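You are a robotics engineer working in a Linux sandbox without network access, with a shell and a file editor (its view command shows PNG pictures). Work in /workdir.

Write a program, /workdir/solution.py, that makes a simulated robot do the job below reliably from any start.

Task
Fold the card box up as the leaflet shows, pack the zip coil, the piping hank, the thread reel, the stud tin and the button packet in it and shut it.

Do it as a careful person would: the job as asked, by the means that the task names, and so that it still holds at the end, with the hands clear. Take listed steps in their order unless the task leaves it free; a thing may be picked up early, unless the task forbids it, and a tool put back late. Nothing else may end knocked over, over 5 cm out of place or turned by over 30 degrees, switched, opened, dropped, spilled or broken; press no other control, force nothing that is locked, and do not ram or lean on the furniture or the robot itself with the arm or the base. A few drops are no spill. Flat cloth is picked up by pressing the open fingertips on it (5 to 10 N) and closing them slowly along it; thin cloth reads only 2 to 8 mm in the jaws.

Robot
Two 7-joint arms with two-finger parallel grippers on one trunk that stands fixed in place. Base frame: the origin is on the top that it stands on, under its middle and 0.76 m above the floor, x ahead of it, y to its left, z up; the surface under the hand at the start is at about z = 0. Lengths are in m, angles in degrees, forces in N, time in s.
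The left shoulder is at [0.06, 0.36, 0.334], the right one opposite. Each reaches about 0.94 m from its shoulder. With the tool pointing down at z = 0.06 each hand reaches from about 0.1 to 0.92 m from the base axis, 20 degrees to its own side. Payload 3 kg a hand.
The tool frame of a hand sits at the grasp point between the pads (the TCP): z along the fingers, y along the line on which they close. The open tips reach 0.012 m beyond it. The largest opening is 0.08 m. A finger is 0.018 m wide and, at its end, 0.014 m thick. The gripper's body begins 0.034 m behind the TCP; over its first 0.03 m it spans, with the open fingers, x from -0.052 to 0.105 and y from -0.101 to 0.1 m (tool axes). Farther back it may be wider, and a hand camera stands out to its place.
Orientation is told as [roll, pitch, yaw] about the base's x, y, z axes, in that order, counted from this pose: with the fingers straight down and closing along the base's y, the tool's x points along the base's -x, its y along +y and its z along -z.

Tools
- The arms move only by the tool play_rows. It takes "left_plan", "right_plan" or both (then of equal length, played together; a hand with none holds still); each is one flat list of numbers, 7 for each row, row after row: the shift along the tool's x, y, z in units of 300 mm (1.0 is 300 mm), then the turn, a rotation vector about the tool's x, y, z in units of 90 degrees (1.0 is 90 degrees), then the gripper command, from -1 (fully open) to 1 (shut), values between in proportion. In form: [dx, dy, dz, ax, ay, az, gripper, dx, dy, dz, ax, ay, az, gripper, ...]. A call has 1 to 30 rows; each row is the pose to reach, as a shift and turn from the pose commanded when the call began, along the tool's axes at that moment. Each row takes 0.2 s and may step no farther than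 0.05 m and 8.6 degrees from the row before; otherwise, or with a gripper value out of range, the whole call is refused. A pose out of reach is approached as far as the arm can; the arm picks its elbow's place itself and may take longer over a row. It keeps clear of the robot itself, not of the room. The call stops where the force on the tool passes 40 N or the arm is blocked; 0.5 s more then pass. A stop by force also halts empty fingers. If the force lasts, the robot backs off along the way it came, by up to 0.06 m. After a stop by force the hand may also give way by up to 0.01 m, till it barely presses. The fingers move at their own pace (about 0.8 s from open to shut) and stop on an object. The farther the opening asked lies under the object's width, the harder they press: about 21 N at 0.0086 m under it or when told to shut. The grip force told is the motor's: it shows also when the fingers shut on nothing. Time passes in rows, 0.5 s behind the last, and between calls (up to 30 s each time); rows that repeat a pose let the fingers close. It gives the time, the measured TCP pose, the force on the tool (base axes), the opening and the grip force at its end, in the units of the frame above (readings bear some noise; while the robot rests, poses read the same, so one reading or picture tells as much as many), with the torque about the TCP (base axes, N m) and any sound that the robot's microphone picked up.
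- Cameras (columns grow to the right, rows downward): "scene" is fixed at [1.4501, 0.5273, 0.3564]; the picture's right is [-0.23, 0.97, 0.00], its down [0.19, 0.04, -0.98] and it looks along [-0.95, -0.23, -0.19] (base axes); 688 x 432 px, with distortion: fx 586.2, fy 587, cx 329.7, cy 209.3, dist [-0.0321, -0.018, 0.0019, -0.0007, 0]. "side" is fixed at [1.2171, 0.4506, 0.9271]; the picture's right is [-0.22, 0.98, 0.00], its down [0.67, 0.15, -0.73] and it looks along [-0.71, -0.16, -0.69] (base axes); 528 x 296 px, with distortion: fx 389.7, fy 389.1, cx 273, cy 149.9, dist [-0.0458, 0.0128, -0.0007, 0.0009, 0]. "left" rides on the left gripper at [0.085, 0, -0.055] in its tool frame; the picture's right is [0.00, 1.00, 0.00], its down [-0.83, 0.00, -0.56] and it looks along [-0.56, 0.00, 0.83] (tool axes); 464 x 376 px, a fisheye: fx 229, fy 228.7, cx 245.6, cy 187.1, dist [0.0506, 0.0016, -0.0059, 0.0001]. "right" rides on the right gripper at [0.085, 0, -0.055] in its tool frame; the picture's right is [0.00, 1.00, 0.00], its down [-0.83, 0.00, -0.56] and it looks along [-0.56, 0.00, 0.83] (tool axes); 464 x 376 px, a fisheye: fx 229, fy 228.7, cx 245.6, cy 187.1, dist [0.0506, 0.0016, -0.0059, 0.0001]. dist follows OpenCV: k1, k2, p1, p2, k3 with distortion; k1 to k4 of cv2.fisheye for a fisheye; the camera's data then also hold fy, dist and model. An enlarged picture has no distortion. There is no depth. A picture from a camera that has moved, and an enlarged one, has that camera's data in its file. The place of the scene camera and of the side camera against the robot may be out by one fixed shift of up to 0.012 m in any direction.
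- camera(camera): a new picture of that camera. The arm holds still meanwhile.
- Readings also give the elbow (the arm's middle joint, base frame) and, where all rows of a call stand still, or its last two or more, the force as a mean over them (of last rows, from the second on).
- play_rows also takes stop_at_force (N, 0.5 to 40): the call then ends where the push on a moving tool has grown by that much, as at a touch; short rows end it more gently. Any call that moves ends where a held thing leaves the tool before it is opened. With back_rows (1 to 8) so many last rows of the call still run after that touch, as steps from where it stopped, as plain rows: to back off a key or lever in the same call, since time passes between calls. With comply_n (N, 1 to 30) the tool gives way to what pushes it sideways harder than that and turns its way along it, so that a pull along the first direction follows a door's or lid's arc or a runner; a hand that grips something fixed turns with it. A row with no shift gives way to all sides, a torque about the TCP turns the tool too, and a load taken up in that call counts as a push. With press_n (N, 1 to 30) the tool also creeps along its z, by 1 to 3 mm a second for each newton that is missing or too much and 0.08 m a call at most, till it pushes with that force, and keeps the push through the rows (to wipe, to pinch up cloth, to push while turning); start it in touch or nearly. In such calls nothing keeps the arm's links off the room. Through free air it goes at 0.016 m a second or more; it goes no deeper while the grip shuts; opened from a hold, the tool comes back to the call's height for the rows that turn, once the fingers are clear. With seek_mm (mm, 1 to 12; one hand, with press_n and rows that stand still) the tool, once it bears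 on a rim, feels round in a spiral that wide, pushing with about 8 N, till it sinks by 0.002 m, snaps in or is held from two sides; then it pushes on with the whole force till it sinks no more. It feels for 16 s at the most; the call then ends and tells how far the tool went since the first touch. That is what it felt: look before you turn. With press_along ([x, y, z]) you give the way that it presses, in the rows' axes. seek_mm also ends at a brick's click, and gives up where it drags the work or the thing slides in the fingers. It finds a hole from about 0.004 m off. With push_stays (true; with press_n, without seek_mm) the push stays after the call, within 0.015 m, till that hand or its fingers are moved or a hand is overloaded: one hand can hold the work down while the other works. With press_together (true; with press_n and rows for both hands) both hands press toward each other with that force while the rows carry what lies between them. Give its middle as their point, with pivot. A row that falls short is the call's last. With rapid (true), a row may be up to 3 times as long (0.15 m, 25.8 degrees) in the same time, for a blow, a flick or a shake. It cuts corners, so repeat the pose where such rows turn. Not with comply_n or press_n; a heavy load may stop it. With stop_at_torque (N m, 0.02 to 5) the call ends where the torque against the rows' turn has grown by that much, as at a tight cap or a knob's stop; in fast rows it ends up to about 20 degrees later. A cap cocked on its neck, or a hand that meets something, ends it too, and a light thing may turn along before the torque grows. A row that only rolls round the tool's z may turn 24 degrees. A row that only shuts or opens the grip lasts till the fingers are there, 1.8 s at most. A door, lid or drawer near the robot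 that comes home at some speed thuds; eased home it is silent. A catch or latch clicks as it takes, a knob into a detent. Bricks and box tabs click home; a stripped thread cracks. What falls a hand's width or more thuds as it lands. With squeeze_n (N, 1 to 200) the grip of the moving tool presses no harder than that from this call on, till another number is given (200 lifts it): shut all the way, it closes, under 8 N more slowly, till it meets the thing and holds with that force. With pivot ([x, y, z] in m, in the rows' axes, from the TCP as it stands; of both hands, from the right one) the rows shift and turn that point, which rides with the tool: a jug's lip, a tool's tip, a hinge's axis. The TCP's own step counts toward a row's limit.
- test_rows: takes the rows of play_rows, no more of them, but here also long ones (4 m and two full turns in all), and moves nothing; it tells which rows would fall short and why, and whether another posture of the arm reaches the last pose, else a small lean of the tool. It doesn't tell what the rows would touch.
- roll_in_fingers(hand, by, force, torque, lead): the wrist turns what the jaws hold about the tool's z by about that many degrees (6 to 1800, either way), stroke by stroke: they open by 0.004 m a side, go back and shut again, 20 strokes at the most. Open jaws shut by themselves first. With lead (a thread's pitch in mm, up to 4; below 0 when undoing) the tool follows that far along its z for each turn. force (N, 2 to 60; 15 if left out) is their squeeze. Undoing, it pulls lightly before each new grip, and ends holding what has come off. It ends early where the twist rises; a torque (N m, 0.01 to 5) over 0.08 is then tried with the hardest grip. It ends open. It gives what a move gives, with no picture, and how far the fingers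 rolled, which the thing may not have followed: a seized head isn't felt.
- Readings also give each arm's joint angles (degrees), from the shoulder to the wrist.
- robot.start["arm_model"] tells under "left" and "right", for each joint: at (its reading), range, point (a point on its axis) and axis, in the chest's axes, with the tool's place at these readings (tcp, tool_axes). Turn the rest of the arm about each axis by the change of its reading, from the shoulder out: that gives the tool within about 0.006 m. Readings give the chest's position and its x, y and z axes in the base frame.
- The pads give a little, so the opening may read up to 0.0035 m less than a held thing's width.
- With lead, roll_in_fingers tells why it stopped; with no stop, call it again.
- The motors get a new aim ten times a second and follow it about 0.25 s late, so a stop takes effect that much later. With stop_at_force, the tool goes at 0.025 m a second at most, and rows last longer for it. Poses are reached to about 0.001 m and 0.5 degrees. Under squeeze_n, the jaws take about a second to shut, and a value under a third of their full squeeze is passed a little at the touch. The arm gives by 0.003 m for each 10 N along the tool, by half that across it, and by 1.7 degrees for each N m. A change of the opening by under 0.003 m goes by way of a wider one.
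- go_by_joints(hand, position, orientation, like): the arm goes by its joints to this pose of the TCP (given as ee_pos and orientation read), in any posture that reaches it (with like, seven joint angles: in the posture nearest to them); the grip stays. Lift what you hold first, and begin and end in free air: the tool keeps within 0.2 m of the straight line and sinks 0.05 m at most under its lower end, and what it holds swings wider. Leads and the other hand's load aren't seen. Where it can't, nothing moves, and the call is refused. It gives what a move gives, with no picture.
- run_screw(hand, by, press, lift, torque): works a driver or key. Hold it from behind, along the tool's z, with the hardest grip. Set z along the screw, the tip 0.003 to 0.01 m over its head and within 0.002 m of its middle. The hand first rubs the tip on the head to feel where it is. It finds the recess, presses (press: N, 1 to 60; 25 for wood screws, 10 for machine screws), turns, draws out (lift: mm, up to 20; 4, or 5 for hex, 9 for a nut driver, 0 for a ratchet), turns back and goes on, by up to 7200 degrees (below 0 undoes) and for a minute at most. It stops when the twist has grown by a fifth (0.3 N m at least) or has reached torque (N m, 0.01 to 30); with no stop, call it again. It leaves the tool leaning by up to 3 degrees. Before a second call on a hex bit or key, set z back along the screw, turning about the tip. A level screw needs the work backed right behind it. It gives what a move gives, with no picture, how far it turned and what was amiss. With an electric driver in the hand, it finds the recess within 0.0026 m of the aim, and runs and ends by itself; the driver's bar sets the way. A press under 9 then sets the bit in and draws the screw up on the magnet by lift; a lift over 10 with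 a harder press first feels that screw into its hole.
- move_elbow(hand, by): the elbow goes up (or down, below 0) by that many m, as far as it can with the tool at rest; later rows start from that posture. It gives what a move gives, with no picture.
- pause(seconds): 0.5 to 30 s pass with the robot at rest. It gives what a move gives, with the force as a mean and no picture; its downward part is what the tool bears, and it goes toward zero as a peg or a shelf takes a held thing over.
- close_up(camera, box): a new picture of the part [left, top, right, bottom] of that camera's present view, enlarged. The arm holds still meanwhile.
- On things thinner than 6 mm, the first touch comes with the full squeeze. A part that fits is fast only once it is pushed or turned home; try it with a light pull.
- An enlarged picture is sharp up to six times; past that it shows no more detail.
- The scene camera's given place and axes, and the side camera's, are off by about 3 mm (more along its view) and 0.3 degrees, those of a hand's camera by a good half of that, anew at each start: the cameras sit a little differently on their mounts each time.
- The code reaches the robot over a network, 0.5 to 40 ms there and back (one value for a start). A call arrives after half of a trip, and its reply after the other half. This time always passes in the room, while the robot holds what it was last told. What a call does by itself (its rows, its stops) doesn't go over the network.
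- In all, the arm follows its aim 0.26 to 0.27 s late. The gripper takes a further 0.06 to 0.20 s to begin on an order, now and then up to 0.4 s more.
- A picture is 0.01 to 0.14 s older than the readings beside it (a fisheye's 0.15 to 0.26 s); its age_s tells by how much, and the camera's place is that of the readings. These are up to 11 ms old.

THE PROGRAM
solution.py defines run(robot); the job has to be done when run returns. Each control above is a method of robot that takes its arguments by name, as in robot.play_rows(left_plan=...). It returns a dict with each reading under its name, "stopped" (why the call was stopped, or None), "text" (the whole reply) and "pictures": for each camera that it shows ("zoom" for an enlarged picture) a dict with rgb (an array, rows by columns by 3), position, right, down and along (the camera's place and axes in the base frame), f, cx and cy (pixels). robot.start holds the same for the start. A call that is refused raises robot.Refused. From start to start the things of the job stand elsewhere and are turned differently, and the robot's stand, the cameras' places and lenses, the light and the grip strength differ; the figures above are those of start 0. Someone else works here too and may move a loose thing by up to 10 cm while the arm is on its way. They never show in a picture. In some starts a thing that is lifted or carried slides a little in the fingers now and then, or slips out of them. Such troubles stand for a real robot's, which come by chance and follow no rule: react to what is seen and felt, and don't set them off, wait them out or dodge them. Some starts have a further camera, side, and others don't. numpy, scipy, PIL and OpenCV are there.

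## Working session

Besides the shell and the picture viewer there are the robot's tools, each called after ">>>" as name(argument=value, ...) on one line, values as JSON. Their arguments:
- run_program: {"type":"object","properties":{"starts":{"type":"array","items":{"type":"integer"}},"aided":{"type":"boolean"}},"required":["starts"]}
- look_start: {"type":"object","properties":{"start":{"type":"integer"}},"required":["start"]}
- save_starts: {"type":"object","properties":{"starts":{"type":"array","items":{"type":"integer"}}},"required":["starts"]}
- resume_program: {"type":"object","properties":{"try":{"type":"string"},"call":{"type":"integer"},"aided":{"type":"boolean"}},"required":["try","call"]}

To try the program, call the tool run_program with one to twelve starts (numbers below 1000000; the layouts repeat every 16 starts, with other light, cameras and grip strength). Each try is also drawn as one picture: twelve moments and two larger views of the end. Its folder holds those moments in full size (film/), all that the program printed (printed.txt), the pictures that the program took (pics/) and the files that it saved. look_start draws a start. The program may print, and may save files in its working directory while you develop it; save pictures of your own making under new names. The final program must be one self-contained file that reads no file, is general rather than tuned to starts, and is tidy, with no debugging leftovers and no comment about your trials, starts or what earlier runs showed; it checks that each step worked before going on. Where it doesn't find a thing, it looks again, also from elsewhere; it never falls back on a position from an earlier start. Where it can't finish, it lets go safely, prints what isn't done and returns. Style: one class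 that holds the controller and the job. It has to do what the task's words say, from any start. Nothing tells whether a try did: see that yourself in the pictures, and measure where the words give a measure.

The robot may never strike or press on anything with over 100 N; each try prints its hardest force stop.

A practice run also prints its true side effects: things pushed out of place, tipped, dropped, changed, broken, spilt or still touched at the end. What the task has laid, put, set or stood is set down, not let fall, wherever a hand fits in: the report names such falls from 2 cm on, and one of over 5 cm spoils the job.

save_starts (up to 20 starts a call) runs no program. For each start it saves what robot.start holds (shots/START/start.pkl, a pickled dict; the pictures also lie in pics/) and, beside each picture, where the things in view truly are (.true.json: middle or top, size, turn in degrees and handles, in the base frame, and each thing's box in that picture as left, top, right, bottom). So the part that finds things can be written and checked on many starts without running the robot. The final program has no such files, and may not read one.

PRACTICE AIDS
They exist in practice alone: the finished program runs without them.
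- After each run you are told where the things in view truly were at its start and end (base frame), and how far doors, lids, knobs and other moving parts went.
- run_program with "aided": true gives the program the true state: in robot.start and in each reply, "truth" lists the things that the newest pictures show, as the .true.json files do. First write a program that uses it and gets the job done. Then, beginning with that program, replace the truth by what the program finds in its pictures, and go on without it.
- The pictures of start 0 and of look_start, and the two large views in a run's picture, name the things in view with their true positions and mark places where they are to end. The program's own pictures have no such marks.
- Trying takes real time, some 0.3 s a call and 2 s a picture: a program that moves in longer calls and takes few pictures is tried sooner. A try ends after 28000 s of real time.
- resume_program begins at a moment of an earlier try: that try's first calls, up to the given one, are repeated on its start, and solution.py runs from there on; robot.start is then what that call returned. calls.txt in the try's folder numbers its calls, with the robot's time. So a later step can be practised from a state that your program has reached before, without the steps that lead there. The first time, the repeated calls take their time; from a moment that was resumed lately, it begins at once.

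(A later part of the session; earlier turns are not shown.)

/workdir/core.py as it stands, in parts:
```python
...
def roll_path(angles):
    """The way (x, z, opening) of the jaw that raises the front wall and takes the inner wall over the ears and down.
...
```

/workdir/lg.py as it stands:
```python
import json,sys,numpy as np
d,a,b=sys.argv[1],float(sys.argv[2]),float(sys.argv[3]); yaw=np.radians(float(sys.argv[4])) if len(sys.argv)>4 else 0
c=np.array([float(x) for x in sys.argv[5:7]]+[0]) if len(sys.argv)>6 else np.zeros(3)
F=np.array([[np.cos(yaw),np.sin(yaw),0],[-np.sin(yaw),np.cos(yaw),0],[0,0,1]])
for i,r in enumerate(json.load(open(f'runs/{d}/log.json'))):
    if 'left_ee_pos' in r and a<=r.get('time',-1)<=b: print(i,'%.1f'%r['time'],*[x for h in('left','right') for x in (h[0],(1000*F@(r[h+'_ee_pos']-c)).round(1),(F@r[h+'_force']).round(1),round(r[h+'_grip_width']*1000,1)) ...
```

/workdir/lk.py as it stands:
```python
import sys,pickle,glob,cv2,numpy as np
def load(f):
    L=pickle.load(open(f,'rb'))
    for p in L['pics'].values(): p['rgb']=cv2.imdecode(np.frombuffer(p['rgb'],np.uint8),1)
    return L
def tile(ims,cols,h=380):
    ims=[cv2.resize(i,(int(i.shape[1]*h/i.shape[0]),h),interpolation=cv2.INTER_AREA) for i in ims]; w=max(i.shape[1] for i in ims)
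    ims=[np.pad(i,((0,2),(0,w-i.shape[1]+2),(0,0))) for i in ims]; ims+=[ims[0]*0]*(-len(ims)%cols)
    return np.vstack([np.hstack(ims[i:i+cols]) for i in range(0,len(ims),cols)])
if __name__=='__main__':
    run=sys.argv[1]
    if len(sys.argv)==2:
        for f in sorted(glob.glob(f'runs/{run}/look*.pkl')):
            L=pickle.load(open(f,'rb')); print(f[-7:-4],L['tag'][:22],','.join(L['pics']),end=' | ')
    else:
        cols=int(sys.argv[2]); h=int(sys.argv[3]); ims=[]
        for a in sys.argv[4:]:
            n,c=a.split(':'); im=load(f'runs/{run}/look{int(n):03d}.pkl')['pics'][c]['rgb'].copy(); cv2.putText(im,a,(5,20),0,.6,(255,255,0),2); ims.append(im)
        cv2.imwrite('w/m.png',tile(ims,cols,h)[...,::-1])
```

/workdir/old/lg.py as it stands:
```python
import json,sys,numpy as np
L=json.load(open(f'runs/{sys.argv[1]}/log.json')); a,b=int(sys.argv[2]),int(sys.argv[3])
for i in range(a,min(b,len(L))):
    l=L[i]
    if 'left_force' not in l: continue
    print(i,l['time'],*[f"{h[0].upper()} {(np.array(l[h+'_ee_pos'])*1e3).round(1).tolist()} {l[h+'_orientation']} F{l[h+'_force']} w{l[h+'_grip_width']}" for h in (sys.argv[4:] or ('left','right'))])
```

```bash
cd /workdir; echo 13; python lg.py 071_start13 378 394 -96 .376 .341 | cut -c1-170; echo 2; python lg.py 071_start2 358 375 -127 .287 .295| cut -c1-170; echo 15;  python lg.py 071_start15 372 389 -108 .33 .297 | cut -c1-170; echo 12;  python lg.py 071_start12 395 422 60 .436 .341 | cut -c1-170; cat > t.py <<'E'
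from core import *
print(np.round(roll_path({'front wall':42,'wall top':13,'inner wall':3}),1))
E
cat src/[1-8]*.py > core.py; python t.py
```

```text
13
222 379.1 l [-115.4   60.2   17.6] [ 1.9 -6.5 20.3] 0.0 r [215.7  -0.4 115.4] [-0.5  0.  -0.4] 0.0
223 380.9 l [-115.4   60.3   17.6] [ 2.2 -6.1 19.9] 0.0 r [ 2.155e+02 -2.000e-01  7.950e+01] [-0.7 -0.4  0. ] 64.3
224 387.4 l [-119.1   62.    17.8] [-6.   2.8 14.5] 0.0 r [99.1  1.  73.8] [15.9 -1.9 14.8] 61.8
225 390.2 l [-121.1   62.5   18.1] [-0.9 -0.4  4.6] 0.0 r [70.7  1.9 72.5] [0.9 0.8 3.2] 36.0
226 391.3 l [-121.1   62.4   18.1] [-0.4 -0.5  4.8] 0.0 r [ 71.2   1.8 112.1] [ 0.9 -0.6  0.2] 41.3
227 392.7 l [-120.6   61.5  114.1] [ 0.5 -0.3 -0.5] 0.0 r [ 71.3   2.2 112.4] [0.7 0.5 1.2] 41.3
2
203 359.5 l [-170.    -0.2   17.7] [ 4.4 -4.7 21.8] 0.0 r [216.6  19.6 115.2] [-0.2 -0.7  0.4] 0.1
204 361.2 l [-170.    -0.2   17.7] [ 4.1 -3.6 23.1] 0.0 r [216.4  19.8  79.3] [0.5 0.9 0.4] 64.2
205 367.9 l [-171.8    0.5   17.8] [ 0.  -3.  20.6] 0.0 r [98.5 19.3 73.3] [12.1  1.2 13.6] 62.2
206 371.3 l [-172.3    0.8   18.1] [-0.2 -0.7  5.1] 0.0 r [66.7 17.6 65.3] [ 1.3 -0.7  2.4] 34.1
207 372.4 l [-172.3    0.8   18.1] [ 0.4 -1.   4.8] 0.0 r [ 66.8  17.8 114.1] [-0.  -0.8  1.1] 40.8
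208 373.8 l [-171.4   -0.7  113.4] [-0.2 -0.7  0.4] 0.0 r [ 66.6  17.5 113.9] [-0.2  0.5 -0.1] 40.8
15
200 374.5 l [-115.2  -60.1   18. ] [ 1.3 -0.3  8.2] 0.0 r [216.1  20.2 115. ] [ 0.9 -0.6  0.5] 0.0
201 376.1 l [-115.2  -60.1   17.7] [ 4.8 -2.7 25.5] 0.0 r [216.1  20.2 115.1] [-0.6 -0.2  0.4] 0.0
202 377.8 l [-115.2  -60.1   17.7] [ 3.2 -2.7 23.8] 0.0 r [216.7  19.5  78.9] [0.  0.5 0. ] 64.2
203 384.4 l [-117.6  -59.9   17.7] [-2.2 -2.4 23. ] 0.0 r [101.2  21.7  74. ] [15.8  1.  16.5] 61.9
204 385.9 l [-121.2  -60.5   18.3] [-2. -0.  8.] 0.0 r [90.2 25.7 76.9] [ 1.2 -1.2  7.3] 60.4
205 386.9 l [-121.6  -60.6   18.6] [-1.5  0.4  4.3] 0.0 r [ 90.9  25.7 111.4] [ 1.5 -1.1 -0.1] 41.6
206 388.2 l [-122.1  -60.9  114.5] [-0.8 -0.6 -0.1] 0.0 r [ 90.5  25.6 111.8] [-0.2 -0.1  0.6] 41.4
12
226 395.8 l [222.7 -20.4 115.1] [0.  0.  0.2] 29.7 r [-1.697e+02 -1.000e-01  1.156e+02] [-0.2 -0.7  0.5] 0.0
228 398.3 l [222.9 -20.4 115.1] [-0.6  0.5  0.3] 29.7 r [-1.702e+02 -1.000e-01  1.530e+01] [-2.3 -0.   4.2] 0.0
229 399.9 l [222.9 -20.4 115.2] [0.1 0.5 0.6] 29.7 r [-169.3   -0.    15.2] [-2.7 -1.  12.5] 0.0
230 401.2 l [222.9 -20.4 115.3] [-0.5  0.4 -0.3] 29.7 r [-169.3   -0.    15.1] [-6.3 -0.6 18.4] 0.0
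231 402.1 l [222.9 -20.4 115.3] [-0.6  0.  -0.1] 29.7 r [-168.8   -0.    15.1] [-7.2  0.7 21. ] 0.0
232 403.7 l [223.2 -20.3  73.2] [0.  0.9 0.1] 63.9 r [-168.7   -0.    15.1] [-7.4  1.2 21.8] 0.0
233 410.2 l [102.2 -20.9  70.4] [ 7.3  1.3 10. ] 62.9 r [-168.8   -0.    15.1] [-7.   0.3 20.3] 0.0
234 414.9 l [ 73.1 -19.9  29.4] [4.5 1.6 1. ] 41.1 r [-167.7   -0.3   15.1] [-3.9  1.1 18.9] 0.0
235 415.9 l [ 75.9 -20.   31. ] [7.8 2.2 3.9] 33.7 r [-167.7   -0.3   15.1] [-3.   1.4 20. ] 0.0
236 417.2 l [ 79.7 -20.3  33. ] [1.5 1.9 4.9] 25.5 r [-167.9   -0.3   15.1] [-3.3 -0.1 19.1] 0.0
237 418.5 l [ 83.5 -20.3  34.2] [5.1 1.4 1.7] 17.2 r [-167.9   -0.3   15.1] [-3.5  0.9 19.8] 0.0
238 419.7 l [ 84.4 -20.6  36.3] [ 6.  -0.4  2.7] 13.1 r [-167.9   -0.3   15.1] [-5.5  0.2 20.3] 0.0
239 421.1 l [ 84.8 -20.5  36.7] [3.  1.8 2.4] 9.9 r [-167.9   -0.3   15.1] [-4.5  1.2 20.1] 0.0
[[183.4  67.4  64. ]
 [171.4  67.4  64. ]
 [156.4  78.   64. ]
 [139.7  85.9  64. ]
 [122.   90.9  64. ]
 [103.7  92.9  64. ]
 [ 85.4  91.8  64. ]
 [ 94.   78.   64. ]
 [ 87.   74.   64. ]
 [ 81.   68.   64. ]
 [ 76.   57.   64. ]
 [ 74.   55.   64. ]
 [ 54.   56.   64. ]
 [ 52.   45.   56. ]
 [ 52.   42.   39. ]
 [ 54.   30.   37. ]
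 [ 58.   21.   33. ]]
```

```bash
cd /workdir; for s in 14 15 12; do echo "=== $s"; sed -n '/fold the back wall/,$p' runs/071_start$s/out.txt | cut -c1-200 | grep -v "^   at \|grip \|tilt \|set \|STOP stopped in row [78] (left hand): the force on the tool changed" | awk '/^pack/{p++} !(p>1 && p<=5 && !s) {print} /^shut/{s=1}' | head -32; done; echo; python lg.py 071_start10 880 912 78 .393 .386 | cut -c1-150
```

```text
=== 14
fold the back wall
  right works, clear 0.018 [  0. -15.   0.] hold [-0.015 -0.102  0.043] [  0. -15. 180.]
   peak F [-1.6 -2.2 -0.9] H [-0.3  2.6 22.7] w 0.003 WT:86 IW:93 BW:49 lid:4 tuck:91 LS:90 LW:91 LFE:90 LBE:94 [  0.379   0.357 107.   ]
   t=780 cpu=63 FW:90 WT:86 IW:93 BW:17 tuck:91 LS:90 LW:90 LFE:90 LBE:94 RS:90 RW:88 RFE:90 RBE:94 [  0.38    0.356 108.   ]
fold the back wall
  right works, clear 0.018 [  0.  16. 180.] hold [ 0.045 -0.102  0.043] [  0. -30. 180.]
   peak F [0.4 0.3 0.6] H [-0.1 -0.4 15.5] w 0.0001 FW:90 WT:86 IW:93 BW:7 LS:90 LFE:90 LBE:94 RS:90 RFE:90 [  0.381   0.356 108.   ]
   t=825 cpu=65 FW:90 WT:86 IW:93 BW:44 lid:14 tuck:91 LS:90 LW:90 LFE:90 LBE:94 RS:90 RW:88 RFE:90 RBE:94 [  0.381   0.356 108.   ]
pack the thread reel
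  left works, clear 0.018 [-10.   0. 180.]
   t=852 cpu=66 FW:90 WT:86 IW:93 BW:44 lid:14 tuck:91 LS:90 LW:90 LFE:90 LBE:94 RS:90 RW:88 RFE:90 RBE:94 [  0.381   0.356 108.   ]
  slide [  0.391   0.31  102.   ] -> [ 0.375  0.355 84.   ] room 0.011 cpu=77
  left works, clear 0.014 [  0.  12. -90.]
   peak F [-0.4  0.5  0. ] H [ 0.2  0.6 -0.3] w 0.0796 FW:90 WT:86 IW:93 BW:8 LBE:94 RS:90 RW:88 RFE:90 RBE:94 [ 0.383  0.392 83.   ]
   peak F [-0.8 -0.3 -0.1] H [-0.3  0.1  0.1] w 0.0796 FW:90 WT:86 IW:93 LS:90 LFE:90 LBE:94 RS:90 RFE:90 RBE:94 [ 0.383  0.392 83.   ]
   peak F [ 0.3 -0.5 -0.7] H [-0.1  0.6  0.3] w 0.0796 FW:90 WT:86 IW:93 LS:90 LFE:90 LBE:94 RS:90 RFE:90 RBE:94 [ 0.383  0.392 83.   ]
   peak F [-0.8  0.   0.4] H [-0.6  0.1 -0.2] w 0.0796 FW:90 WT:86 IW:93 LS:90 LFE:90 LBE:94 RS:90 RFE:90 RBE:94 [ 0.383  0.392 83.   ]
   peak F [ 0.4 -0.5 -0.7] H [-0.9 -0.3 -0.3] w 0.0796 FW:90 WT:86 IW:93 BW:8 LS:90 LFE:90 RS:90 RFE:90 RBE:94 [ 0.383  0.392 83.   ]
   peak F [ 0.6 -1.2  0.2] H [-0.3 -0.2  0.4] w 0.0796 FW:90 WT:86 IW:93 BW:8 LS:90 LFE:90 RS:90 RFE:90 RBE:94 [ 0.383  0.392 83.   ]
   peak F [-0.6  0.3 -0.6] H [-0.2  0.6  0.3] w 0.0796 FW:90 WT:86 IW:93 LS:90 LFE:90 LBE:94 RS:90 RFE:90 RBE:94 [ 0.383  0.392 83.   ]
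   peak F [-0.   0.1  0.2] H [-1.2 -1.1  0.5] w 0.0796 FW:90 WT:86 IW:93 BW:8 LS:90 LFE:90 RS:90 RFE:90 RBE:94 [ 0.383  0.392 83.   ]
   peak F [-0.7 -0.1 -0.2] H [ 0.2  0.2 -0.2] w 0.0796 FW:90 WT:86 IW:93 BW:8 LS:90 LFE:90 RS:90 RFE:90 RBE:94 [ 0.383  0.392 83.   ]
   rest -0.02050242070638565 
   peak F [ 0.2 -1.   1.2] H [-0.5  0.2  0.2] w 0.0796 FW:90 WT:86 IW:93 BW:8 LS:90 LFE:90 RS:90 RFE:90 RBE:94 [ 0.383  0.392 83.   ]
   t=1020 cpu=78 FW:90 WT:86 IW:93 BW:90 lid:90 tuck:91 LS:90 LW:90 LFE:90 LBE:94 RS:90 RW:88 RFE:90 RBE:94 [ 0.383  0.392 83.   ]
shut
  slide [ 0.383  0.392 83.   ] -> [ 0.375  0.34  78.   ] room -0.015 cpu=82
  slide [ 0.383  0.392 83.   ] -> [ 0.375  0.34  78.   ] room -0.015 cpu=85
  slide [ 0.383  0.392 83.   ] -> [ 0.375  0.34  78.   ] room -0.015 cpu=88
  slide [ 0.383  0.392 83.   ] -> [ 0.375  0.34  78.   ] room -0.015 cpu=92
  slide [ 0.383  0.392 83.   ] -> [ 0.375  0.34  78.   ] room -0.015 cpu=95
  slide [ 0.383  0.392 83.   ] -> [ 0.375  0.34  78.   ] room -0.015 cpu=98
=== 15
fold the back wall
  right works, clear 0.007 [  0. -35.   0.] hold [ 0.01  -0.102  0.043] [  0. -30. 180.]
   peak F [ 0.7  0.1 -1.7] H [-2.2 -0.5  2.8] w 0.0027 FW:90 WT:85 IW:95 lid:6 tuck:92 LS:90 LW:90 LFE:90 LBE:94 [  0.302   0.295 114.   ]
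   t=762 cpu=64 FW:90 WT:85 IW:95 BW:17 tuck:92 LS:90 LW:89 LFE:90 LBE:94 RS:90 RW:89 RFE:90 RBE:94 [  0.302   0.295 114.   ]
fold the back wall
  slide [  0.302   0.295 114.   ] -> [ 0.36   0.415 72.   ] room 0.011 cpu=70
  right works, clear 0.009 [  0.  16. 180.] hold [ 0.045 -0.102  0.043] [  0. -30. 180.]
   peak F [-1.4  0.2 -1.5] H [ 1.4  0.1 15.6] w 0.0 FW:90 WT:85 IW:95 lid:33 tuck:92 LS:90 LW:89 LFE:90 RW:89 [ 0.362  0.417 72.   ]
   t=834 cpu=73 FW:90 WT:85 IW:95 BW:44 lid:12 tuck:92 LS:90 LW:89 LFE:90 LBE:94 RS:90 RW:89 RFE:90 RBE:94 [ 0.362  0.416 72.   ]
pack the thread reel
  slide [ 0.362  0.416 72.   ] -> [ 0.375  0.16  36.   ] room -0.036 cpu=76
  left works, clear 0.018 [0. 0. 0.]
   t=885 cpu=77 FW:90 WT:85 IW:95 BW:37 lid:11 tuck:93 LS:90 LW:89 LFE:90 LBE:94 RS:90 RW:89 RFE:90 RBE:94 [ 0.374  0.16  36.   ]
  left works, clear 0.015 [ 0.  0. 90.]
   peak F [ 0.1 -0.5  0.7] H [1.2 0.3 0.1] w 0.0801 FW:90 WT:85 IW:95 BW:90 lid:21 tuck:93 LW:89 RS:90 RW:89 [ 0.375  0.16  36.   ]
   peak F [-0.8  0.2 -0.2] H [-0.3 -0.8  0. ] w 0.0801 FW:90 WT:85 IW:95 lid:52 tuck:92 LW:89 LFE:90 RW:89 RFE:90 [ 0.379  0.161 36.   ]
   peak F [1.3 1.1 2.2] H [-0.6  0.3  0.2] w 0.0801 FW:90 WT:85 IW:95 lid:61 tuck:96 LW:89 LFE:90 RW:89 RFE:90 [ 0.378  0.16  36.   ]
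   peak F [ 1.3 -0.2  1.7] H [-1.2 -0.3 -0.4] w 0.0801 FW:90 WT:85 IW:95 lid:69 tuck:102 LW:89 LFE:90 RW:89 RFE:90 [ 0.378  0.16  36.   ]
   peak F [ 1.1 -0.7  2.8] H [-0.4  0.6  1.2] w 0.0801 FW:90 WT:85 IW:95 lid:78 tuck:102 LW:89 LFE:90 RW:89 RFE:90 [ 0.377  0.159 36.   ]
   peak F [-1.2  0.2  1.4] H [-0.3  0.4  0.7] w 0.0801 FW:90 WT:85 IW:95 lid:76 tuck:99 LW:89 LFE:90 RW:89 RFE:90 [ 0.378  0.16  36.   ]
   peak F [-1.3 -0.9  1.3] H [-0.1 -0.5  0.6] w 0.0801 FW:90 WT:85 IW:95 lid:77 tuck:97 LW:89 LFE:90 RW:89 RFE:90 [ 0.385  0.165 37.   ]
   peak F [-0.2  0.1  1.3] H [-0.5  0.2  0. ] w 0.0801 FW:90 WT:85 IW:95 lid:89 tuck:92 LW:89 LFE:90 RW:89 RFE:90 [ 0.384  0.165 37.   ]
   peak F [-3.   3.9 13. ] H [ 1.  -0.2 -1.1] w 0.08 FW:90 WT:85 IW:95 lid:90 tuck:92 LW:89 LFE:90 RW:89 RFE:90 [ 0.384  0.165 37.   ]
   rest -0.00070000000000002 
   peak F [-0.5  0.6  0.1] H [0.2 0.2 0.3] w 0.08 FW:90 WT:85 IW:95 lid:86 tuck:92 LW:89 LFE:90 RW:89 RFE:90 [ 0.385  0.165 37.   ]
   t=993 cpu=80 FW:90 WT:85 IW:95 BW:90 lid:52 tuck:92 LS:90 LW:89 LFE:90 LBE:94 RS:90 RW:89 RFE:90 RBE:94 [ 0.385  0.165 37.   ]
shut
  left works, clear 0.018 [ 0.  0. 90.]
   peak F [0.1 0.5 0.4] H [-0.9  0.4  0.3] w 0.08 FW:90 WT:85 IW:95 lid:51 tuck:93 LS:90 LW:89 RS:90 RW:89 [ 0.385  0.165 37.   ]
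   peak F [ 0.3 -0.5  1. ] H [ 0.3 -0.6  0.5] w 0.08 FW:90 WT:85 IW:95 lid:62 tuck:115 LS:90 LFE:90 RS:90 RFE:90 [ 0.385  0.165 37.   ]
   peak F [-0.3  0.6 -0.2] H [-0.4  0.  -0.1] w 0.08 FW:90 WT:85 IW:95 lid:51 tuck:93 LS:90 LFE:90 RS:90 RFE:90 [ 0.385  0.165 37.   ]
   peak F [-0.2  0.3 -0.1] H [ 0.4 -0.2 -0.7] w 0.08 FW:90 WT:85 IW:95 LS:90 LFE:90 LBE:89 RS:90 RFE:90 RBE:89 [ 0.385  0.165 37.   ]
=== 12
fold the back wall
  right works, clear 0.018 [  0. -15.   0.] hold [ 0.01  -0.102  0.043] [  0. -15. 180.]
   peak F [-2.  -0.9 -0.7] H [-1.   2.9 20.6] w 0.0028 FW:90 WT:89 IW:90 lid:2 tuck:91 LS:89 LW:90 LFE:90 LBE:95 [ 0.392  0.325 85.   ]
   t=685 cpu=48 FW:90 WT:89 IW:90 BW:17 tuck:91 LS:90 LW:90 LFE:90 LBE:95 RS:91 RW:87 RFE:90 RBE:96 [ 0.393  0.325 85.   ]
fold the back wall
  slide [ 0.393  0.325 85.   ] -> [ 0.435  0.37  72.   ] room 0.025 cpu=54
  right works, clear 0.018 [  0. -16.   0.] hold [ 0.045 -0.102  0.043] [  0. -30. 180.]
   peak F [-0.2  0.2  1.6] H [ 0.8 -1.6 12.8] w 0.0001 FW:90 WT:89 IW:90 lid:33 tuck:91 LS:90 LW:90 LFE:90 RW:87 [ 0.436  0.374 71.   ]
   t=745 cpu=57 FW:90 WT:89 IW:90 BW:44 lid:11 tuck:91 LS:90 LW:90 LFE:90 LBE:95 RS:91 RW:87 RFE:90 RBE:96 [ 0.436  0.373 72.   ]
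pack the thread reel
  slide [ 0.436  0.373 72.   ] -> [ 0.42   0.325 72.   ] room -0.013 cpu=60
  left works, clear 0.014 [  0.   0. 180.]
   t=784 cpu=61 FW:90 WT:89 IW:90 BW:44 lid:11 tuck:91 LS:90 LW:90 LFE:90 LBE:95 RS:91 RW:87 RFE:90 RBE:96 [ 0.419  0.324 72.   ]
  left works, clear 0.018 [ 0.  0. 90.]
   peak F [-0.3  0.2  0.9] H [ 0.3 -0.4 -0.5] w 0.0802 FW:90 WT:89 IW:90 BW:87 lid:21 tuck:92 LW:90 LBE:95 RW:87 [ 0.425  0.338 72.   ]
   peak F [-1.   0.3  0.5] H [ 0.3  0.2 -0.4] w 0.0802 FW:90 WT:89 IW:90 lid:48 tuck:91 LS:90 LW:90 LFE:90 RFE:90 [ 0.428  0.35  72.   ]
   peak F [0.7 1.4 3.3] H [0.1 0.3 0. ] w 0.0802 FW:90 WT:89 IW:90 lid:62 tuck:102 LS:90 LW:90 LFE:90 RFE:90 [ 0.428  0.348 72.   ]
   peak F [0.6 0.2 0.6] H [-0.  -0.2 -0.3] w 0.0802 FW:90 WT:89 IW:90 lid:69 tuck:112 LS:90 LW:90 LFE:90 RFE:90 [ 0.428  0.346 72.   ]
   peak F [1.8 0.2 4.4] H [-0.9 -0.8  0.5] w 0.0802 FW:90 WT:89 IW:90 lid:77 tuck:115 LS:90 LW:90 LFE:90 RFE:90 [ 0.427  0.344 72.   ]
   peak F [-2.   0.8  3.2] H [ 0.2 -1.   0.9] w 0.0802 FW:90 WT:89 IW:90 lid:74 tuck:115 LS:90 LW:90 LFE:90 RFE:90 [ 0.427  0.346 72.   ]
   peak F [-3.5  0.3  5.5] H [-0.   0.7 -0.3] w 0.0802 FW:90 WT:89 IW:90 lid:74 tuck:120 LS:90 LW:90 LFE:90 RFE:90 [ 0.431  0.357 72.   ]
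STOP stopped in row 4 (left hand): the force on the tool changed by as much as w
   peak F [ 0.8  0.8 10.3] H [-0.   0.4 -0.8] w 0.0803 FW:90 WT:89 IW:90 lid:80 tuck:119 LS:90 LW:90 LFE:90 RFE:90 [ 0.432  0.356 72.   ]
   rest 0.010599999999999984 
   peak F [ 0.2 -0.3  0.4] H [-0.1  0.1  0.5] w 0.0802 FW:90 WT:89 IW:90 lid:61 tuck:92 LW:90 LFE:90 RS:91 RFE:90 [ 0.431  0.356 72.   ]
   peak F [-0.1  1.1  0.9] H [ 0.1  0.3 -0.1] w 0.0802 FW:90 WT:89 IW:90 lid:66 tuck:92 LW:90 LFE:90 RS:91 RFE:90 [ 0.431  0.356 72.   ]
   peak F [ 0.4 -0.4  1. ] H [-0.3  0.5  1. ] w 0.0802 FW:90 WT:89 IW:90 lid:73 tuck:99 LW:90 LFE:90 RS:91 RFE:90 [ 0.431  0.355 72.   ]
   peak F [-0.1  0.2  0.9] H [ 0.3 -0.9  0.6] w 0.0802 FW:90 WT:89 IW:90 lid:80 tuck:99 LW:90 LFE:90 RS:91 RFE:90 [ 0.431  0.354 72.   ]
   peak F [-1.1 -0.8  0.5] H [-0.1  0.5  0.3] w 0.0802 FW:90 WT:89 IW:90 lid:77 tuck:97 LW:90 LFE:90 RS:91 RFE:90 [ 0.431  0.355 72.   ]
   peak F [-0.1 -0.3  0.4] H [ 0.   0.  -0.2] w 0.0802 FW:90 WT:89 IW:90 lid:79 tuck:97 LW:90 LFE:90 RS:91 RFE:90 [ 0.433  0.359 72.   ]
   peak F [-0.2 -0.6  1. ] H [-0.  -0.2 -1.2] w 0.0801 FW:90 WT:89 IW:90 lid:90 tuck:91 LW:90 LFE:90 RS:91 RFE:90 [ 0.433  0.359 72.   ]
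   peak F [ 0.9  4.4 14.9] H [-0.7  0.5 -0.2] w 0.0801 FW:90 WT:89 IW:90 lid:92 tuck:91 LW:90 LFE:90 RS:91 RFE:90 [ 0.433  0.359 72.   ]

514 881.2 l [  44.1 -101.7   46. ] [-0.7  0.1  0.3] 29.9 r [-309.1   54.8  115.3] [-0.3  0.3 -0.1] 29.7
515 883.1 l [  44.1 -101.5   46. ] [0.2 0.5 0.3] 2.9 r [-309.    54.9  115.3] [ 0.2 -0.4 -0.8] 29.7
516 884.7 l [  44.9 -102.3   46.1] [-1.2  2.5  9.1] 2.9 r [-309.1   54.8  115.3] [ 0.3  0.3 -0.3] 29.7
517 885.8 l [  45.1 -103.1   45.8] [-2.9  5.1 19. ] 2.9 r [-309.1   54.8  115.4] [-1.1  0.1 -0.2] 29.7
518 887.8 l [  45.9 -104.    46.1] [-0.1  1.4 17.2] 2.9 r [-308.2   56.    54.3] [-3.1 -0.4  0.8] 0.0
519 889.8 l [  47.6 -104.8   46. ] [ 3.3 -1.1 14.4] 2.8 r [-305.    56.2   54.9] [-8.2  3.   0.9] 0.0
520 890.9 l [  47.8 -104.7   46. ] [ 3.2 -1.1 14.5] 2.8 r [-305.    56.1   55.6] [-2.9  0.5  0.8] 0.0
521 897.5 l [  48.3 -104.9   45.8] [ 4.7 -1.3 14.5] 2.9 r [-160.1   54.1  201.6] [-1.3 -1.5  1.9] 0.0
522 901.7 l [  50.5 -105.3   45.8] [ 9.4 -6.3 11.6] 5.6 r [-16.7  63.4 200.5] [-13.5  13.   23.6] 0.0
525 908.3 l [  46.3 -105.1   45.5] [ 1.  -1.  13.1] 2.6 r [-253.3   55.7  185.1] [ 0.5 -0.6 -0.2] 0.0
526 909.1 l [  46.2 -105.    45.5] [ 1.1 -1.5 13.6] 2.6 r [-263.2   55.1  184.1] [-0.  -0.3 -0.4] 0.0
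527 910.2 l [  46.1 -104.9   45.5] [ 1.3 -0.7 13.6] 2.6 r [-262.9   56.8  213.6] [-0.2  0.9  0.4] 0.0
```

```bash
cd /workdir; for s in 10 14 15 0; do python lk.py 071_start$s | tr '|' '\n' | grep -n "peak\|measure back" | tail -14 | cut -d: -f2 | cut -c1-22 | tr '\n' '|'; echo; done
```

```text
 005 peak right,zoom | 009 peak left,zoom | 042 peak right,zoom | 047 peak left,zoom | 051 peak right,zoom | 057 peak left,zoom | 065 peak right,zoom | 070 peak right,zoom | 071 measure back wall| 073 peak right,zoom | 074 measure back wall| 100 peak right,zoom | 104 peak left,zoom |
 059 peak right,zoom | 060 measure back wall| 062 peak right,zoom | 063 measure back wall| 087 peak left,zoom | 089 peak left,zoom | 090 peak left,zoom | 091 peak left,zoom | 092 peak left,zoom | 093 peak left,zoom | 094 peak left,zoom | 095 peak left,zoom | 096 peak left,zoom | 097 peak left,zoom |
 089 peak left,zoom | 090 peak left,zoom | 091 peak left,zoom | 092 peak left,zoom | 095 peak left,zoom | 097 peak left,zoom | 098 peak left,zoom | 099 peak left,zoom | 100 peak left,zoom | 101 peak left,zoom | 102 peak left,zoom | 103 peak left,zoom | 104 peak left,zoom | 105 peak left,zoom |
 007 peak right,zoom | 013 peak left,zoom | 033 peak right,zoom | 038 peak right,zoom | 046 peak right,zoom | 050 peak left,zoom | 056 peak right,zoom | 061 peak right,zoom | 062 measure back wall| 066 peak right,zoom | 067 measure back wall| 089 peak left,zoom |
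```

```bash
cd /workdir; python - <<'E'
import lk,cv2
ims=[]
for run,n,c in (('071_start10',73,'zoom'),('071_start10',73,'right'),('071_start10',74,'zoom'),('071_start14',62,'zoom'),('071_start15',93,'zoom'),('071_start0',90,'zoom')):
    try:
        L=lk.load(f'runs/{run}/look{n:03d}.pkl'); im=L['pics'][c]['rgb'].copy(); cv2.putText(im,run[4:]+' '+L['tag'][:18],(5,20),0,.6,(255,255,0),2); ims.append(im)
    except Exception as e: print(e)
cv2.imwrite('w/m.png',lk.tile(ims,3,360)[...,::-1])
E
python lg.py 071_start14 795 822 108 .38 .356 | cut -c1-150; python lg.py 071_start12 718 742 72 .435 .372 | cut -c1-150
```

```text
471 795.9 l [  45.1 -102.2   45. ] [-1.  -0.6  9.2] 3.0 r [-307.7  -55.7  115.2] [ 0.   0.1 -0.6] 29.9
472 797.0 l [  45.2 -102.4   44.9] [-0.3  1.  16.1] 3.0 r [-307.7  -55.7  115.2] [-0.9  1.4  0.3] 29.9
473 799.9 l [  45.3 -102.4   44.9] [-0.8 -0.2 16.1] 3.0 r [-306.8  -54.6   54.4] [-0.6  0.2  0. ] 0.1
474 801.9 l [  45.3 -102.4   44.9] [ 0.8 -0.2 15.4] 3.0 r [-302.2  -55.    54.7] [-0.4 -0.6  0.4] 0.1
475 802.8 l [  45.4 -102.4   44.9] [ 1.  -0.3 15.6] 3.0 r [-301.3  -54.8   55.2] [-0.   0.5 -0.2] 0.1
476 803.7 l [  45.4 -102.4   44.9] [-0.1  0.6 16.1] 3.0 r [-300.4  -54.3   54.4] [-1.  -0.3  0.1] 0.1
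477 810.2 l [  45.4 -102.4   44.9] [-1.4 -0.5 14.7] 3.0 r [-157.4  -55.5  200.2] [ 0.8  0.1 -0.9] 0.1
478 814.4 l [  45.4 -102.4   44.8] [-0.1 -0.4 15.5] 3.0 r [-15.4 -54.5 184.2] [0.4 0.3 0.6] 0.1
481 820.9 l [  45.4 -102.4   44.8] [ 0.1 -0.6 14.7] 3.0 r [-258.7  -54.5  184.4] [ 0.3 -0.7  0.1] 0.1
482 821.9 l [  45.4 -102.4   44.8] [ 0.4 -0.3 16.2] 3.0 r [-258.9  -53.4  213.4] [ 0.4  0.4 -0.5] 0.1
418 718.0 l [  43.  -101.7   45.5] [-2.1 -0.   6.7] 2.6 r [-311.1   55.5  114.9] [ 0.2 -0.2  0.2] 29.6
419 719.3 l [  43.1 -101.9   45.5] [-2.2  2.3 16.5] 2.6 r [-311.2   55.5  114.9] [ 0.5 -0.5 -0.2] 29.6
420 721.3 l [  43.2 -101.9   45.4] [-2.5  1.9 15.4] 2.6 r [-309.3   55.    54.6] [-0.2  0.4 -0.3] 0.1
421 723.2 l [  44.3 -102.5   45.2] [ 0.6 -1.5 13.9] 2.6 r [-305.9   55.8   54.4] [-5.1  2.5  0.8] 0.1
422 729.7 l [  44.9 -102.6   45.2] [ 0.9 -0.  16. ] 2.6 r [-160.6   55.3  201. ] [-0.7  0.2 -0.4] 0.1
423 733.9 l [  44.9 -102.5   45.1] [ 0.8 -1.6 12.8] 2.6 r [-18.3  55.6 184.1] [-0.2  0.2  1.6] 0.1
426 740.5 l [  44.8 -102.6   45.1] [ 1.1 -0.9 14.6] 2.6 r [-262.6   55.5  185.2] [0.2 0.5 0.1] 0.1
427 741.4 l [  44.8 -102.6   45.1] [ 0.4  0.9 17.2] 2.6 r [-262.8   56.   216.1] [ 0.9 -1.2  0.6] 0.1
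```

View /workdir/w/m.png

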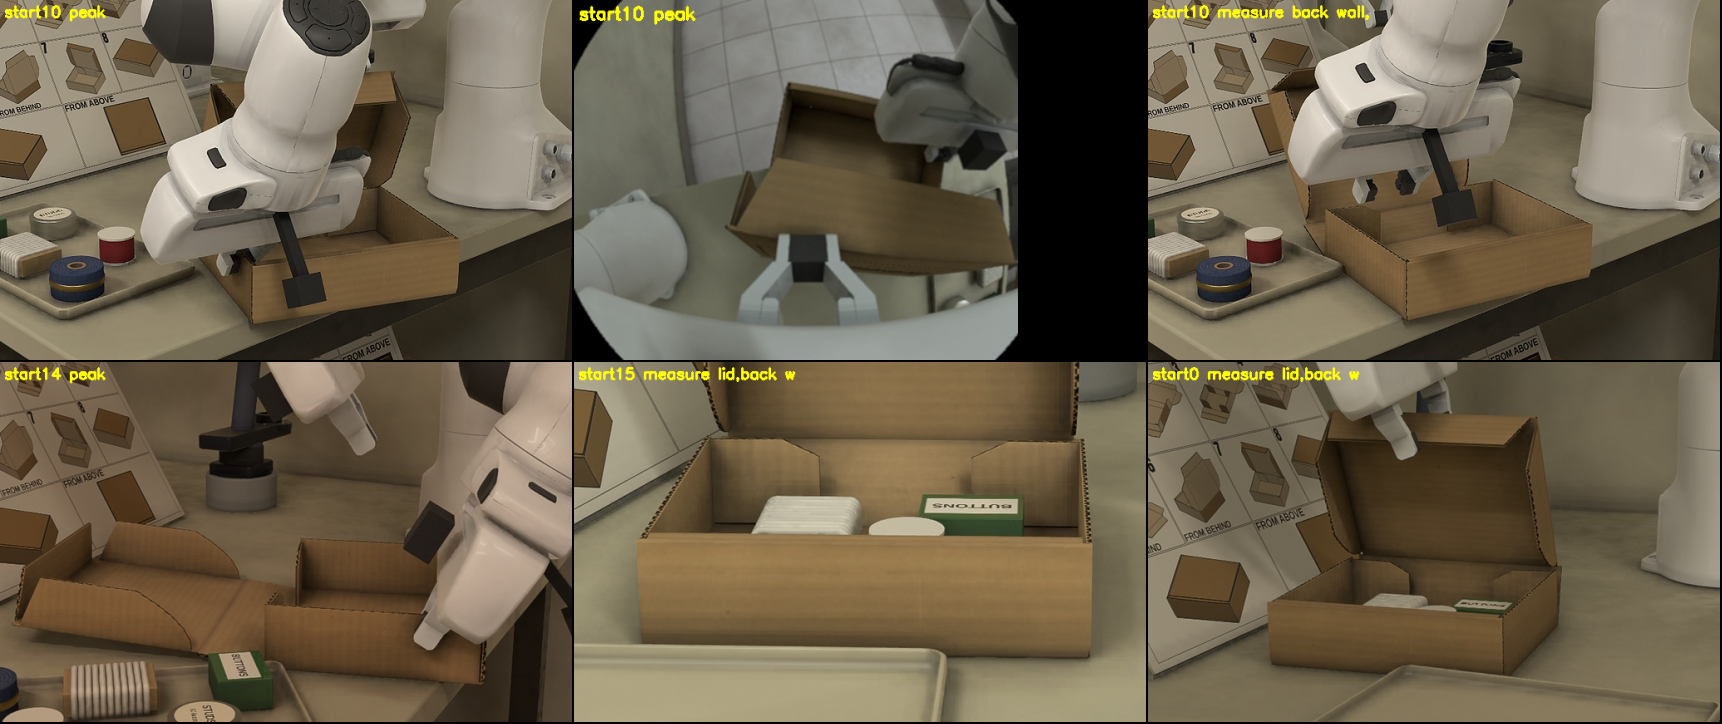

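```bash
cd /workdir; python - <<'E'
import pickle,glob,numpy as np
for run,rng in (('071_start12',range(80,125)),('071_start15',range(80,95))):
  for f in sorted(glob.glob(f'runs/{run}/look*.pkl'))[-45:]:
    L=pickle.load(open(f,'rb')); T=L['truth']
    if int(f[-7:-4]) not in rng or 'card box lid' not in T or 'card box' not in T: continue
    b=T['card box']; a=np.radians(b['yaw']-90); R=np.array([[np.cos(a),np.sin(a),0],[-np.sin(a),np.cos(a),0],[0,0,1]])
    g=lambda n: (np.round(1000*R@(np.array(T[n]['centre'])-[*b['centre'][:2],0]))[[0,2]].astype(int).tolist(), T[n].get('now')) if n in T else None
    print(run[4:],f[-7:-4],L['tag'][:8],'%.0f'%L['readings']['time'],g('card box back wall'),g('card box lid'),g('card box lid flap'))
print(T['card box lid'])
E
```

```text
start12 080 peak 887 None ([-25, 109], 47.7) ([50, 146], 91.3)
start12 081 peak 889 None ([-25, 100], 62.1) ([49, 126], 102.0)
start12 082 peak 890 None ([-18, 90], 69.2) ([57, 104], 111.5)
start12 083 peak 892 None ([-12, 78], 77.1) ([63, 80], 114.6)
start12 084 peak 893 None ([-8, 76], 73.9) ([66, 77], 115.2)
start12 085 peak 894 None ([-7, 76], 74.2) ([65, 76], 119.8)
start12 086 peak 898 None ([-7, 71], 79.7) ([65, 66], 119.0)
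start12 087 locate 900 None ([-33, 107], 58.5) ([43, 142], 91.7)
start12 088 peak 902 None ([-24, 101], 60.8) ([54, 129], 91.6)
start12 089 peak 903 None ([-21, 95], 65.9) ([60, 117], 92.1)
start12 090 peak 905 None ([-15, 85], 72.6) ([65, 94], 98.8)
start12 091 peak 906 None ([-11, 74], 80.0) ([71, 71], 99.3)
start12 092 peak 907 None ([-7, 72], 76.9) ([75, 68], 97.2)
start12 093 peak 909 None ([-6, 70], 78.8) ([76, 63], 96.9)
start12 094 peak 910 None ([-4, 54], 90.2) ([76, 31], 91.1)
start12 095 peak 913 None ([-5, 51], 92.0) ([76, 26], 91.0)
start12 096 peak 915 None ([-6, 58], 88.6) ([76, 40], 90.8)
start12 097 measure  920 None ([-9, 63], 87.1) ([75, 49], 91.1)
start12 098 measure  930 None ([-9, 63], 87.1) ([75, 49], 91.1)
start15 081 confirm 963 ([-107, 18], 37.2) ([-183, 95], 11.3) ([-220, 170], 92.5)
start15 082 peak 970 ([-87, 28], 90.5) ([-56, 130], 21.4) ([-5, 196], 92.7)
start15 083 locate 974 None ([-21, 104], 52.2) ([56, 135], 92.4)
start15 084 peak 975 None ([-21, 104], 52.1) ([56, 135], 92.3)
start15 085 peak 976 None ([-20, 98], 61.1) ([59, 121], 96.0)
start15 086 peak 978 None ([-14, 88], 68.7) ([64, 99], 101.8)
start15 087 peak 979 None ([-11, 76], 78.3) ([69, 76], 102.2)
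start15 088 peak 980 None ([-6, 74], 75.6) ([74, 72], 99.0)
start15 089 peak 982 None ([-7, 72], 77.2) ([75, 67], 97.2)
start15 090 peak 984 None ([-4, 55], 89.4) ([76, 33], 91.9)
start15 091 peak 986 None ([-4, 53], 90.5) ([76, 30], 91.9)
start15 092 peak 988 None ([-7, 61], 86.5) ([75, 46], 92.3)
start15 093 measure  993 None ([-104, 122], 51.7) ([-66, 196], 92.1)
start15 094 confirm 994 None ([-104, 122], 51.7) ([-66, 196], 92.1)
{'name': 'card box lid', 'centre': [0.285, 0.09, 0.118], 'moves': 'turns', 'axis': [-0.6, 0.8, 0.0], 'pivot': [0.283, 0.089, 0.036], 'now': 50.8, 'shut_open': [90.0, 0.0]}
```

```bash
cd /workdir; cat > t.py <<'E'
import json,re,numpy as np
for s in (0,1,2,3,4,7,8,10,12,13,14,15):
    txt=open(f'runs/071_start{s}/out.txt').read()
    seg=txt[txt.index('fold the inner wall'):]
    m=re.search(r't=(\d+).*?\[\s*([-\d.]+)\s+([-\d.]+)\s+([-\d.]+)\s*\]',seg[seg.index('hold'):][seg[seg.index('hold'):].index('\n'):])
    L=json.load(open(f'runs/071_start{s}/log.json'))
    t0=float(re.findall(r't=(\d+)',txt[:txt.index('fold the inner wall')])[-1])
    x,y,a=map(float,m.groups()[1:]); a=np.radians(a); F=np.array([[np.cos(a),np.sin(a),0],[-np.sin(a),np.cos(a),0],[0,0,1]])
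    for r in L:
        if r.get('time',0)>t0 and r.get('call')=='play_rows':
            for h in ('left','right'):
                p=1000*F@(np.array(r[h+'_ee_pos'])-[x,y,0])
                if .058<r[h+'_grip_width']<.066 and p[2]<80 and p[0]<115: print(s,h,r['time'],p.round(1),(F@r[h+'_force']).round(1)); break
            else: continue
            break
    print('    ',[l.strip()[:130] for l in seg.split('\n')[:12] if 't=' in l][:1])
E
python t.py; cat fake.py | head -70; cat dryall.sh drysum.sh
```

```text
0 right 457.8 [101.9  20.6  70.4] [ 9.5  0.7 11.4]
     ['t=486 cpu=42 FW:90 WT:84 IW:96 LS:90 LFE:90 LBE:93 RS:91 RFE:90 RBE:94 [   0.346    0.296 -102.   ]']
     ['t=518 cpu=47 FW:51 WT:42 IW:67 LS:89 LFE:86 LBE:96 RS:86 RFE:84 RBE:96 [   0.314    0.356 -115.   ]']
2 right 367.9 [103.5  19.3  73.3] [12.1  1.2 13.6]
     ['t=374 cpu=26 FW:51 WT:24 IW:38 LS:82 LFE:82 LBE:95 RS:81 RFE:82 RBE:94 [   0.29     0.299 -127.   ]']
3 right 422.2 [101.4  -0.8  73.2] [13.5  0.5 14.4]
     ['t=428 cpu=41 FW:51 WT:24 IW:27 LS:81 LFE:81 LBE:93 RS:84 RFE:81 RBE:96 [   0.291    0.268 -121.   ]']
4 right 486.8 [102.4  19.6  73. ] [11.1 -1.9 11.8]
     ['t=524 cpu=50 FW:52 WT:34 IW:74 LS:82 LFE:86 LBE:94 RS:89 RFE:86 RBE:95 [  0.346   0.212 -72.   ]']
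7 right 376.4 [98.5  4.  72.9] [ 9.5 -0.9 11.5]
     ['t=421 cpu=28 FW:51 WT:34 IW:76 LS:82 LFE:86 LBE:94 RS:82 RFE:86 RBE:96 [  0.407   0.225 -67.   ]']
8 right 515.3 [110.7   0.4  73.6] [15.2  0.7 15. ]
     ['t=521 cpu=46 FW:59 WT:27 IW:24 LS:83 LFE:84 LBE:94 RS:83 RFE:84 RBE:95 [   0.319    0.304 -108.   ]']
10 left 531.2 [102.2 -22.3  71. ] [ 7.3 -0.   8.3]
     ['t=560 cpu=50 FW:90 WT:86 IW:93 LS:90 LFE:90 LBE:94 RS:90 RFE:90 RBE:94 [ 0.345  0.358 54.   ]']
12 left 410.2 [100.  -21.   70.4] [ 7.3  1.3 10. ]
     ['t=437 cpu=30 FW:90 WT:89 IW:90 LS:90 LFE:90 LBE:95 RS:90 RFE:90 RBE:96 [ 0.437  0.343 60.   ]']
13 right 387.4 [108.3   1.8  73.8] [15.9 -1.6 14.8]
     ['t=393 cpu=30 FW:60 WT:27 IW:19 LS:82 LFE:84 LBE:96 RS:82 RFE:84 RBE:95 [  0.378   0.35  -97.   ]']
14 right 482.8 [104.7   1.2  71.9] [ 5.3 -0.4  7.1]
     ['t=512 cpu=41 FW:90 WT:86 IW:93 LS:90 LFE:90 LBE:94 RS:90 RFE:90 RBE:94 [  0.422   0.239 -48.   ]']
15 left 491.4 [-87.7  47.8  68.8] [-0.2 -0.3  5.1]
     ['t=388 cpu=26 FW:59 WT:30 IW:8 LS:81 LFE:82 LBE:95 RS:80 RFE:82 RBE:94 [   0.347    0.344 -103.   ]']
"""python3 fake.py N : dry-runs solution.py (kinematics only)"""
import pickle,json,glob,sys,time,numpy as np
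import dry as S
from dry import Rotation as Rot
def o2R(o): return Rot.from_euler('xyz',o,degrees=True).as_matrix()@S.DOWN
class Fake:
    class Refused(Exception): pass
    def __init__(s,i):
        s.start=pickle.load(open(f'shots/{i}/start.pkl','rb')); T={}
        for f in glob.glob(f'shots/{i}/pics/*.true.json'):
            for t in json.load(open(f))['things']: T[t['name']]=t
        s.start['truth']=list(T.values()); s.st={k:v for k,v in s.start.items() if k not in ('truth','pictures')}; s.st['stopped']=None; s.st['text']=''; s.n=0
    def go_by_joints(s,hand,position,orientation,like=None):
        s.st['time']+=1.2+np.abs(np.array(like)-s.st[hand+'_joint angles']).max()/45
        s.st.update({hand+'_ee_pos':position,hand+'_orientation':orientation,hand+'_joint angles':like}); return dict(s.st)
    def play_rows(s,**k):
        for h in S.HANDS:
            if h+'_plan' not in k: continue
            rows=np.array(k[h+'_plan']).reshape(-1,7); assert 0<len(rows)<=30 and np.isfinite(rows).all() and np.abs(rows[:,6]).max()<=1
            d=np.diff(np.vstack([np.zeros(7),rows]),axis=0); assert np.linalg.norm(d[:,:3],axis=1).max()*.3<=.05 and np.linalg.norm(d[:,3:6],axis=1).max()*90<=8.6,'step too long'
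            p=np.array(s.st[h+'_ee_pos']); R=o2R(s.st[h+'_orientation']); q=np.radians(S.SIGNS[h]*s.st[h+'_joint angles']+S.OFFSETS)[None]
            for r in rows:
                P=p+R@r[:3]*.3; Q=R@Rot.from_rotvec(r[3:6]*np.pi/2).as_matrix(); q,e=S.follow(h,q,P[None],Q[None])
            if e>.002 or (q<S.LIMITS[h][0]).any() or (q>S.LIMITS[h][1]).any(): print('FAKE out of reach',h,e,np.degrees(q).round())
            w=(1-rows[-1,6])*.04; w=.074 if abs(w-.066)<1e-6 else max(w,.009 if k.get('squeeze_n')==24 else .003)
            s.st.update({h+'_ee_pos':P.tolist(),h+'_orientation':Rot.from_matrix(Q@S.DOWN).as_euler('xyz',degrees=True).tolist(),h+'_joint angles':S.SIGNS[h]*(np.degrees(q[0])-S.OFFSETS),h+'_grip_width':w})
        s.st['time']+=len(rows)*.2+.5; return dict(s.st,text='heard: click')
    def camera(s,**k): return dict(s.st)
    close_up=pause=camera
A=S.Aided; up=A.update
def update(s,names=()):
    if s.place is None: up(s)
A.look=lambda s,*a:None; A.update=update; A.peak=lambda s,p:None; A.push=lambda s,*a,**k:True
def measure(s,names,hands=None):
    if hands: s.angles[names[0]]=8; return
    if 'side' in ' '.join(names) and len(names)==1:
        for e in S.EARS:
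            if e.split()[0]==names[0].split()[0]: s.angles[e]=-35
    if 'back ear' in ' '.join(names): s.angles[names[0]]=90
    if 'lid' in names[:1]: s.angles['lid']=90; s.fresh['card box lid']=dict(now=90)
    if names[:1]==['back wall'] and s.angles['back wall']<8: s.angles['back wall']=15
    print('   t=%.0f cpu=%.0f'%(s.readings['time'],time.process_time()-s.t0),s.place.round(3))
A.measure=measure
if __name__=='__main__':
    S.FULL=len(sys.argv)>2; S.run(Fake(int(sys.argv[1])))
#!/bin/sh
export OMP_NUM_THREADS=1 OPENBLAS_NUM_THREADS=1
cat src/[1-8]*.py aid.py e_main.py > dry.py; rm -f w/f/*
echo ${@:-0 1 2 3 4 5 6 7 8 9 10 11 12 13 14 15} | tr ' ' '\n' | xargs -P ${P:-2} -I{} sh -c 'timeout 900 python3 -u fake.py {} > w/f/{}.txt 2>&1'
#!/bin/sh
for f in $(ls w/f | sort -n); do g=w/f/$f; echo ${f%.txt} slides $(grep -c slide $g) $(grep "t=" $g | tail -1 | cut -c1-22) OOR $(grep -c FAKE $g) minclear $(grep -o "clear [0-9.]*" $g | cut -c9- | sort | head -3) "|" $(grep "^fold\|^pack\|^shut" $g | tail -1) $(tail -1 $g | grep Error | cut -c1-70); done
```

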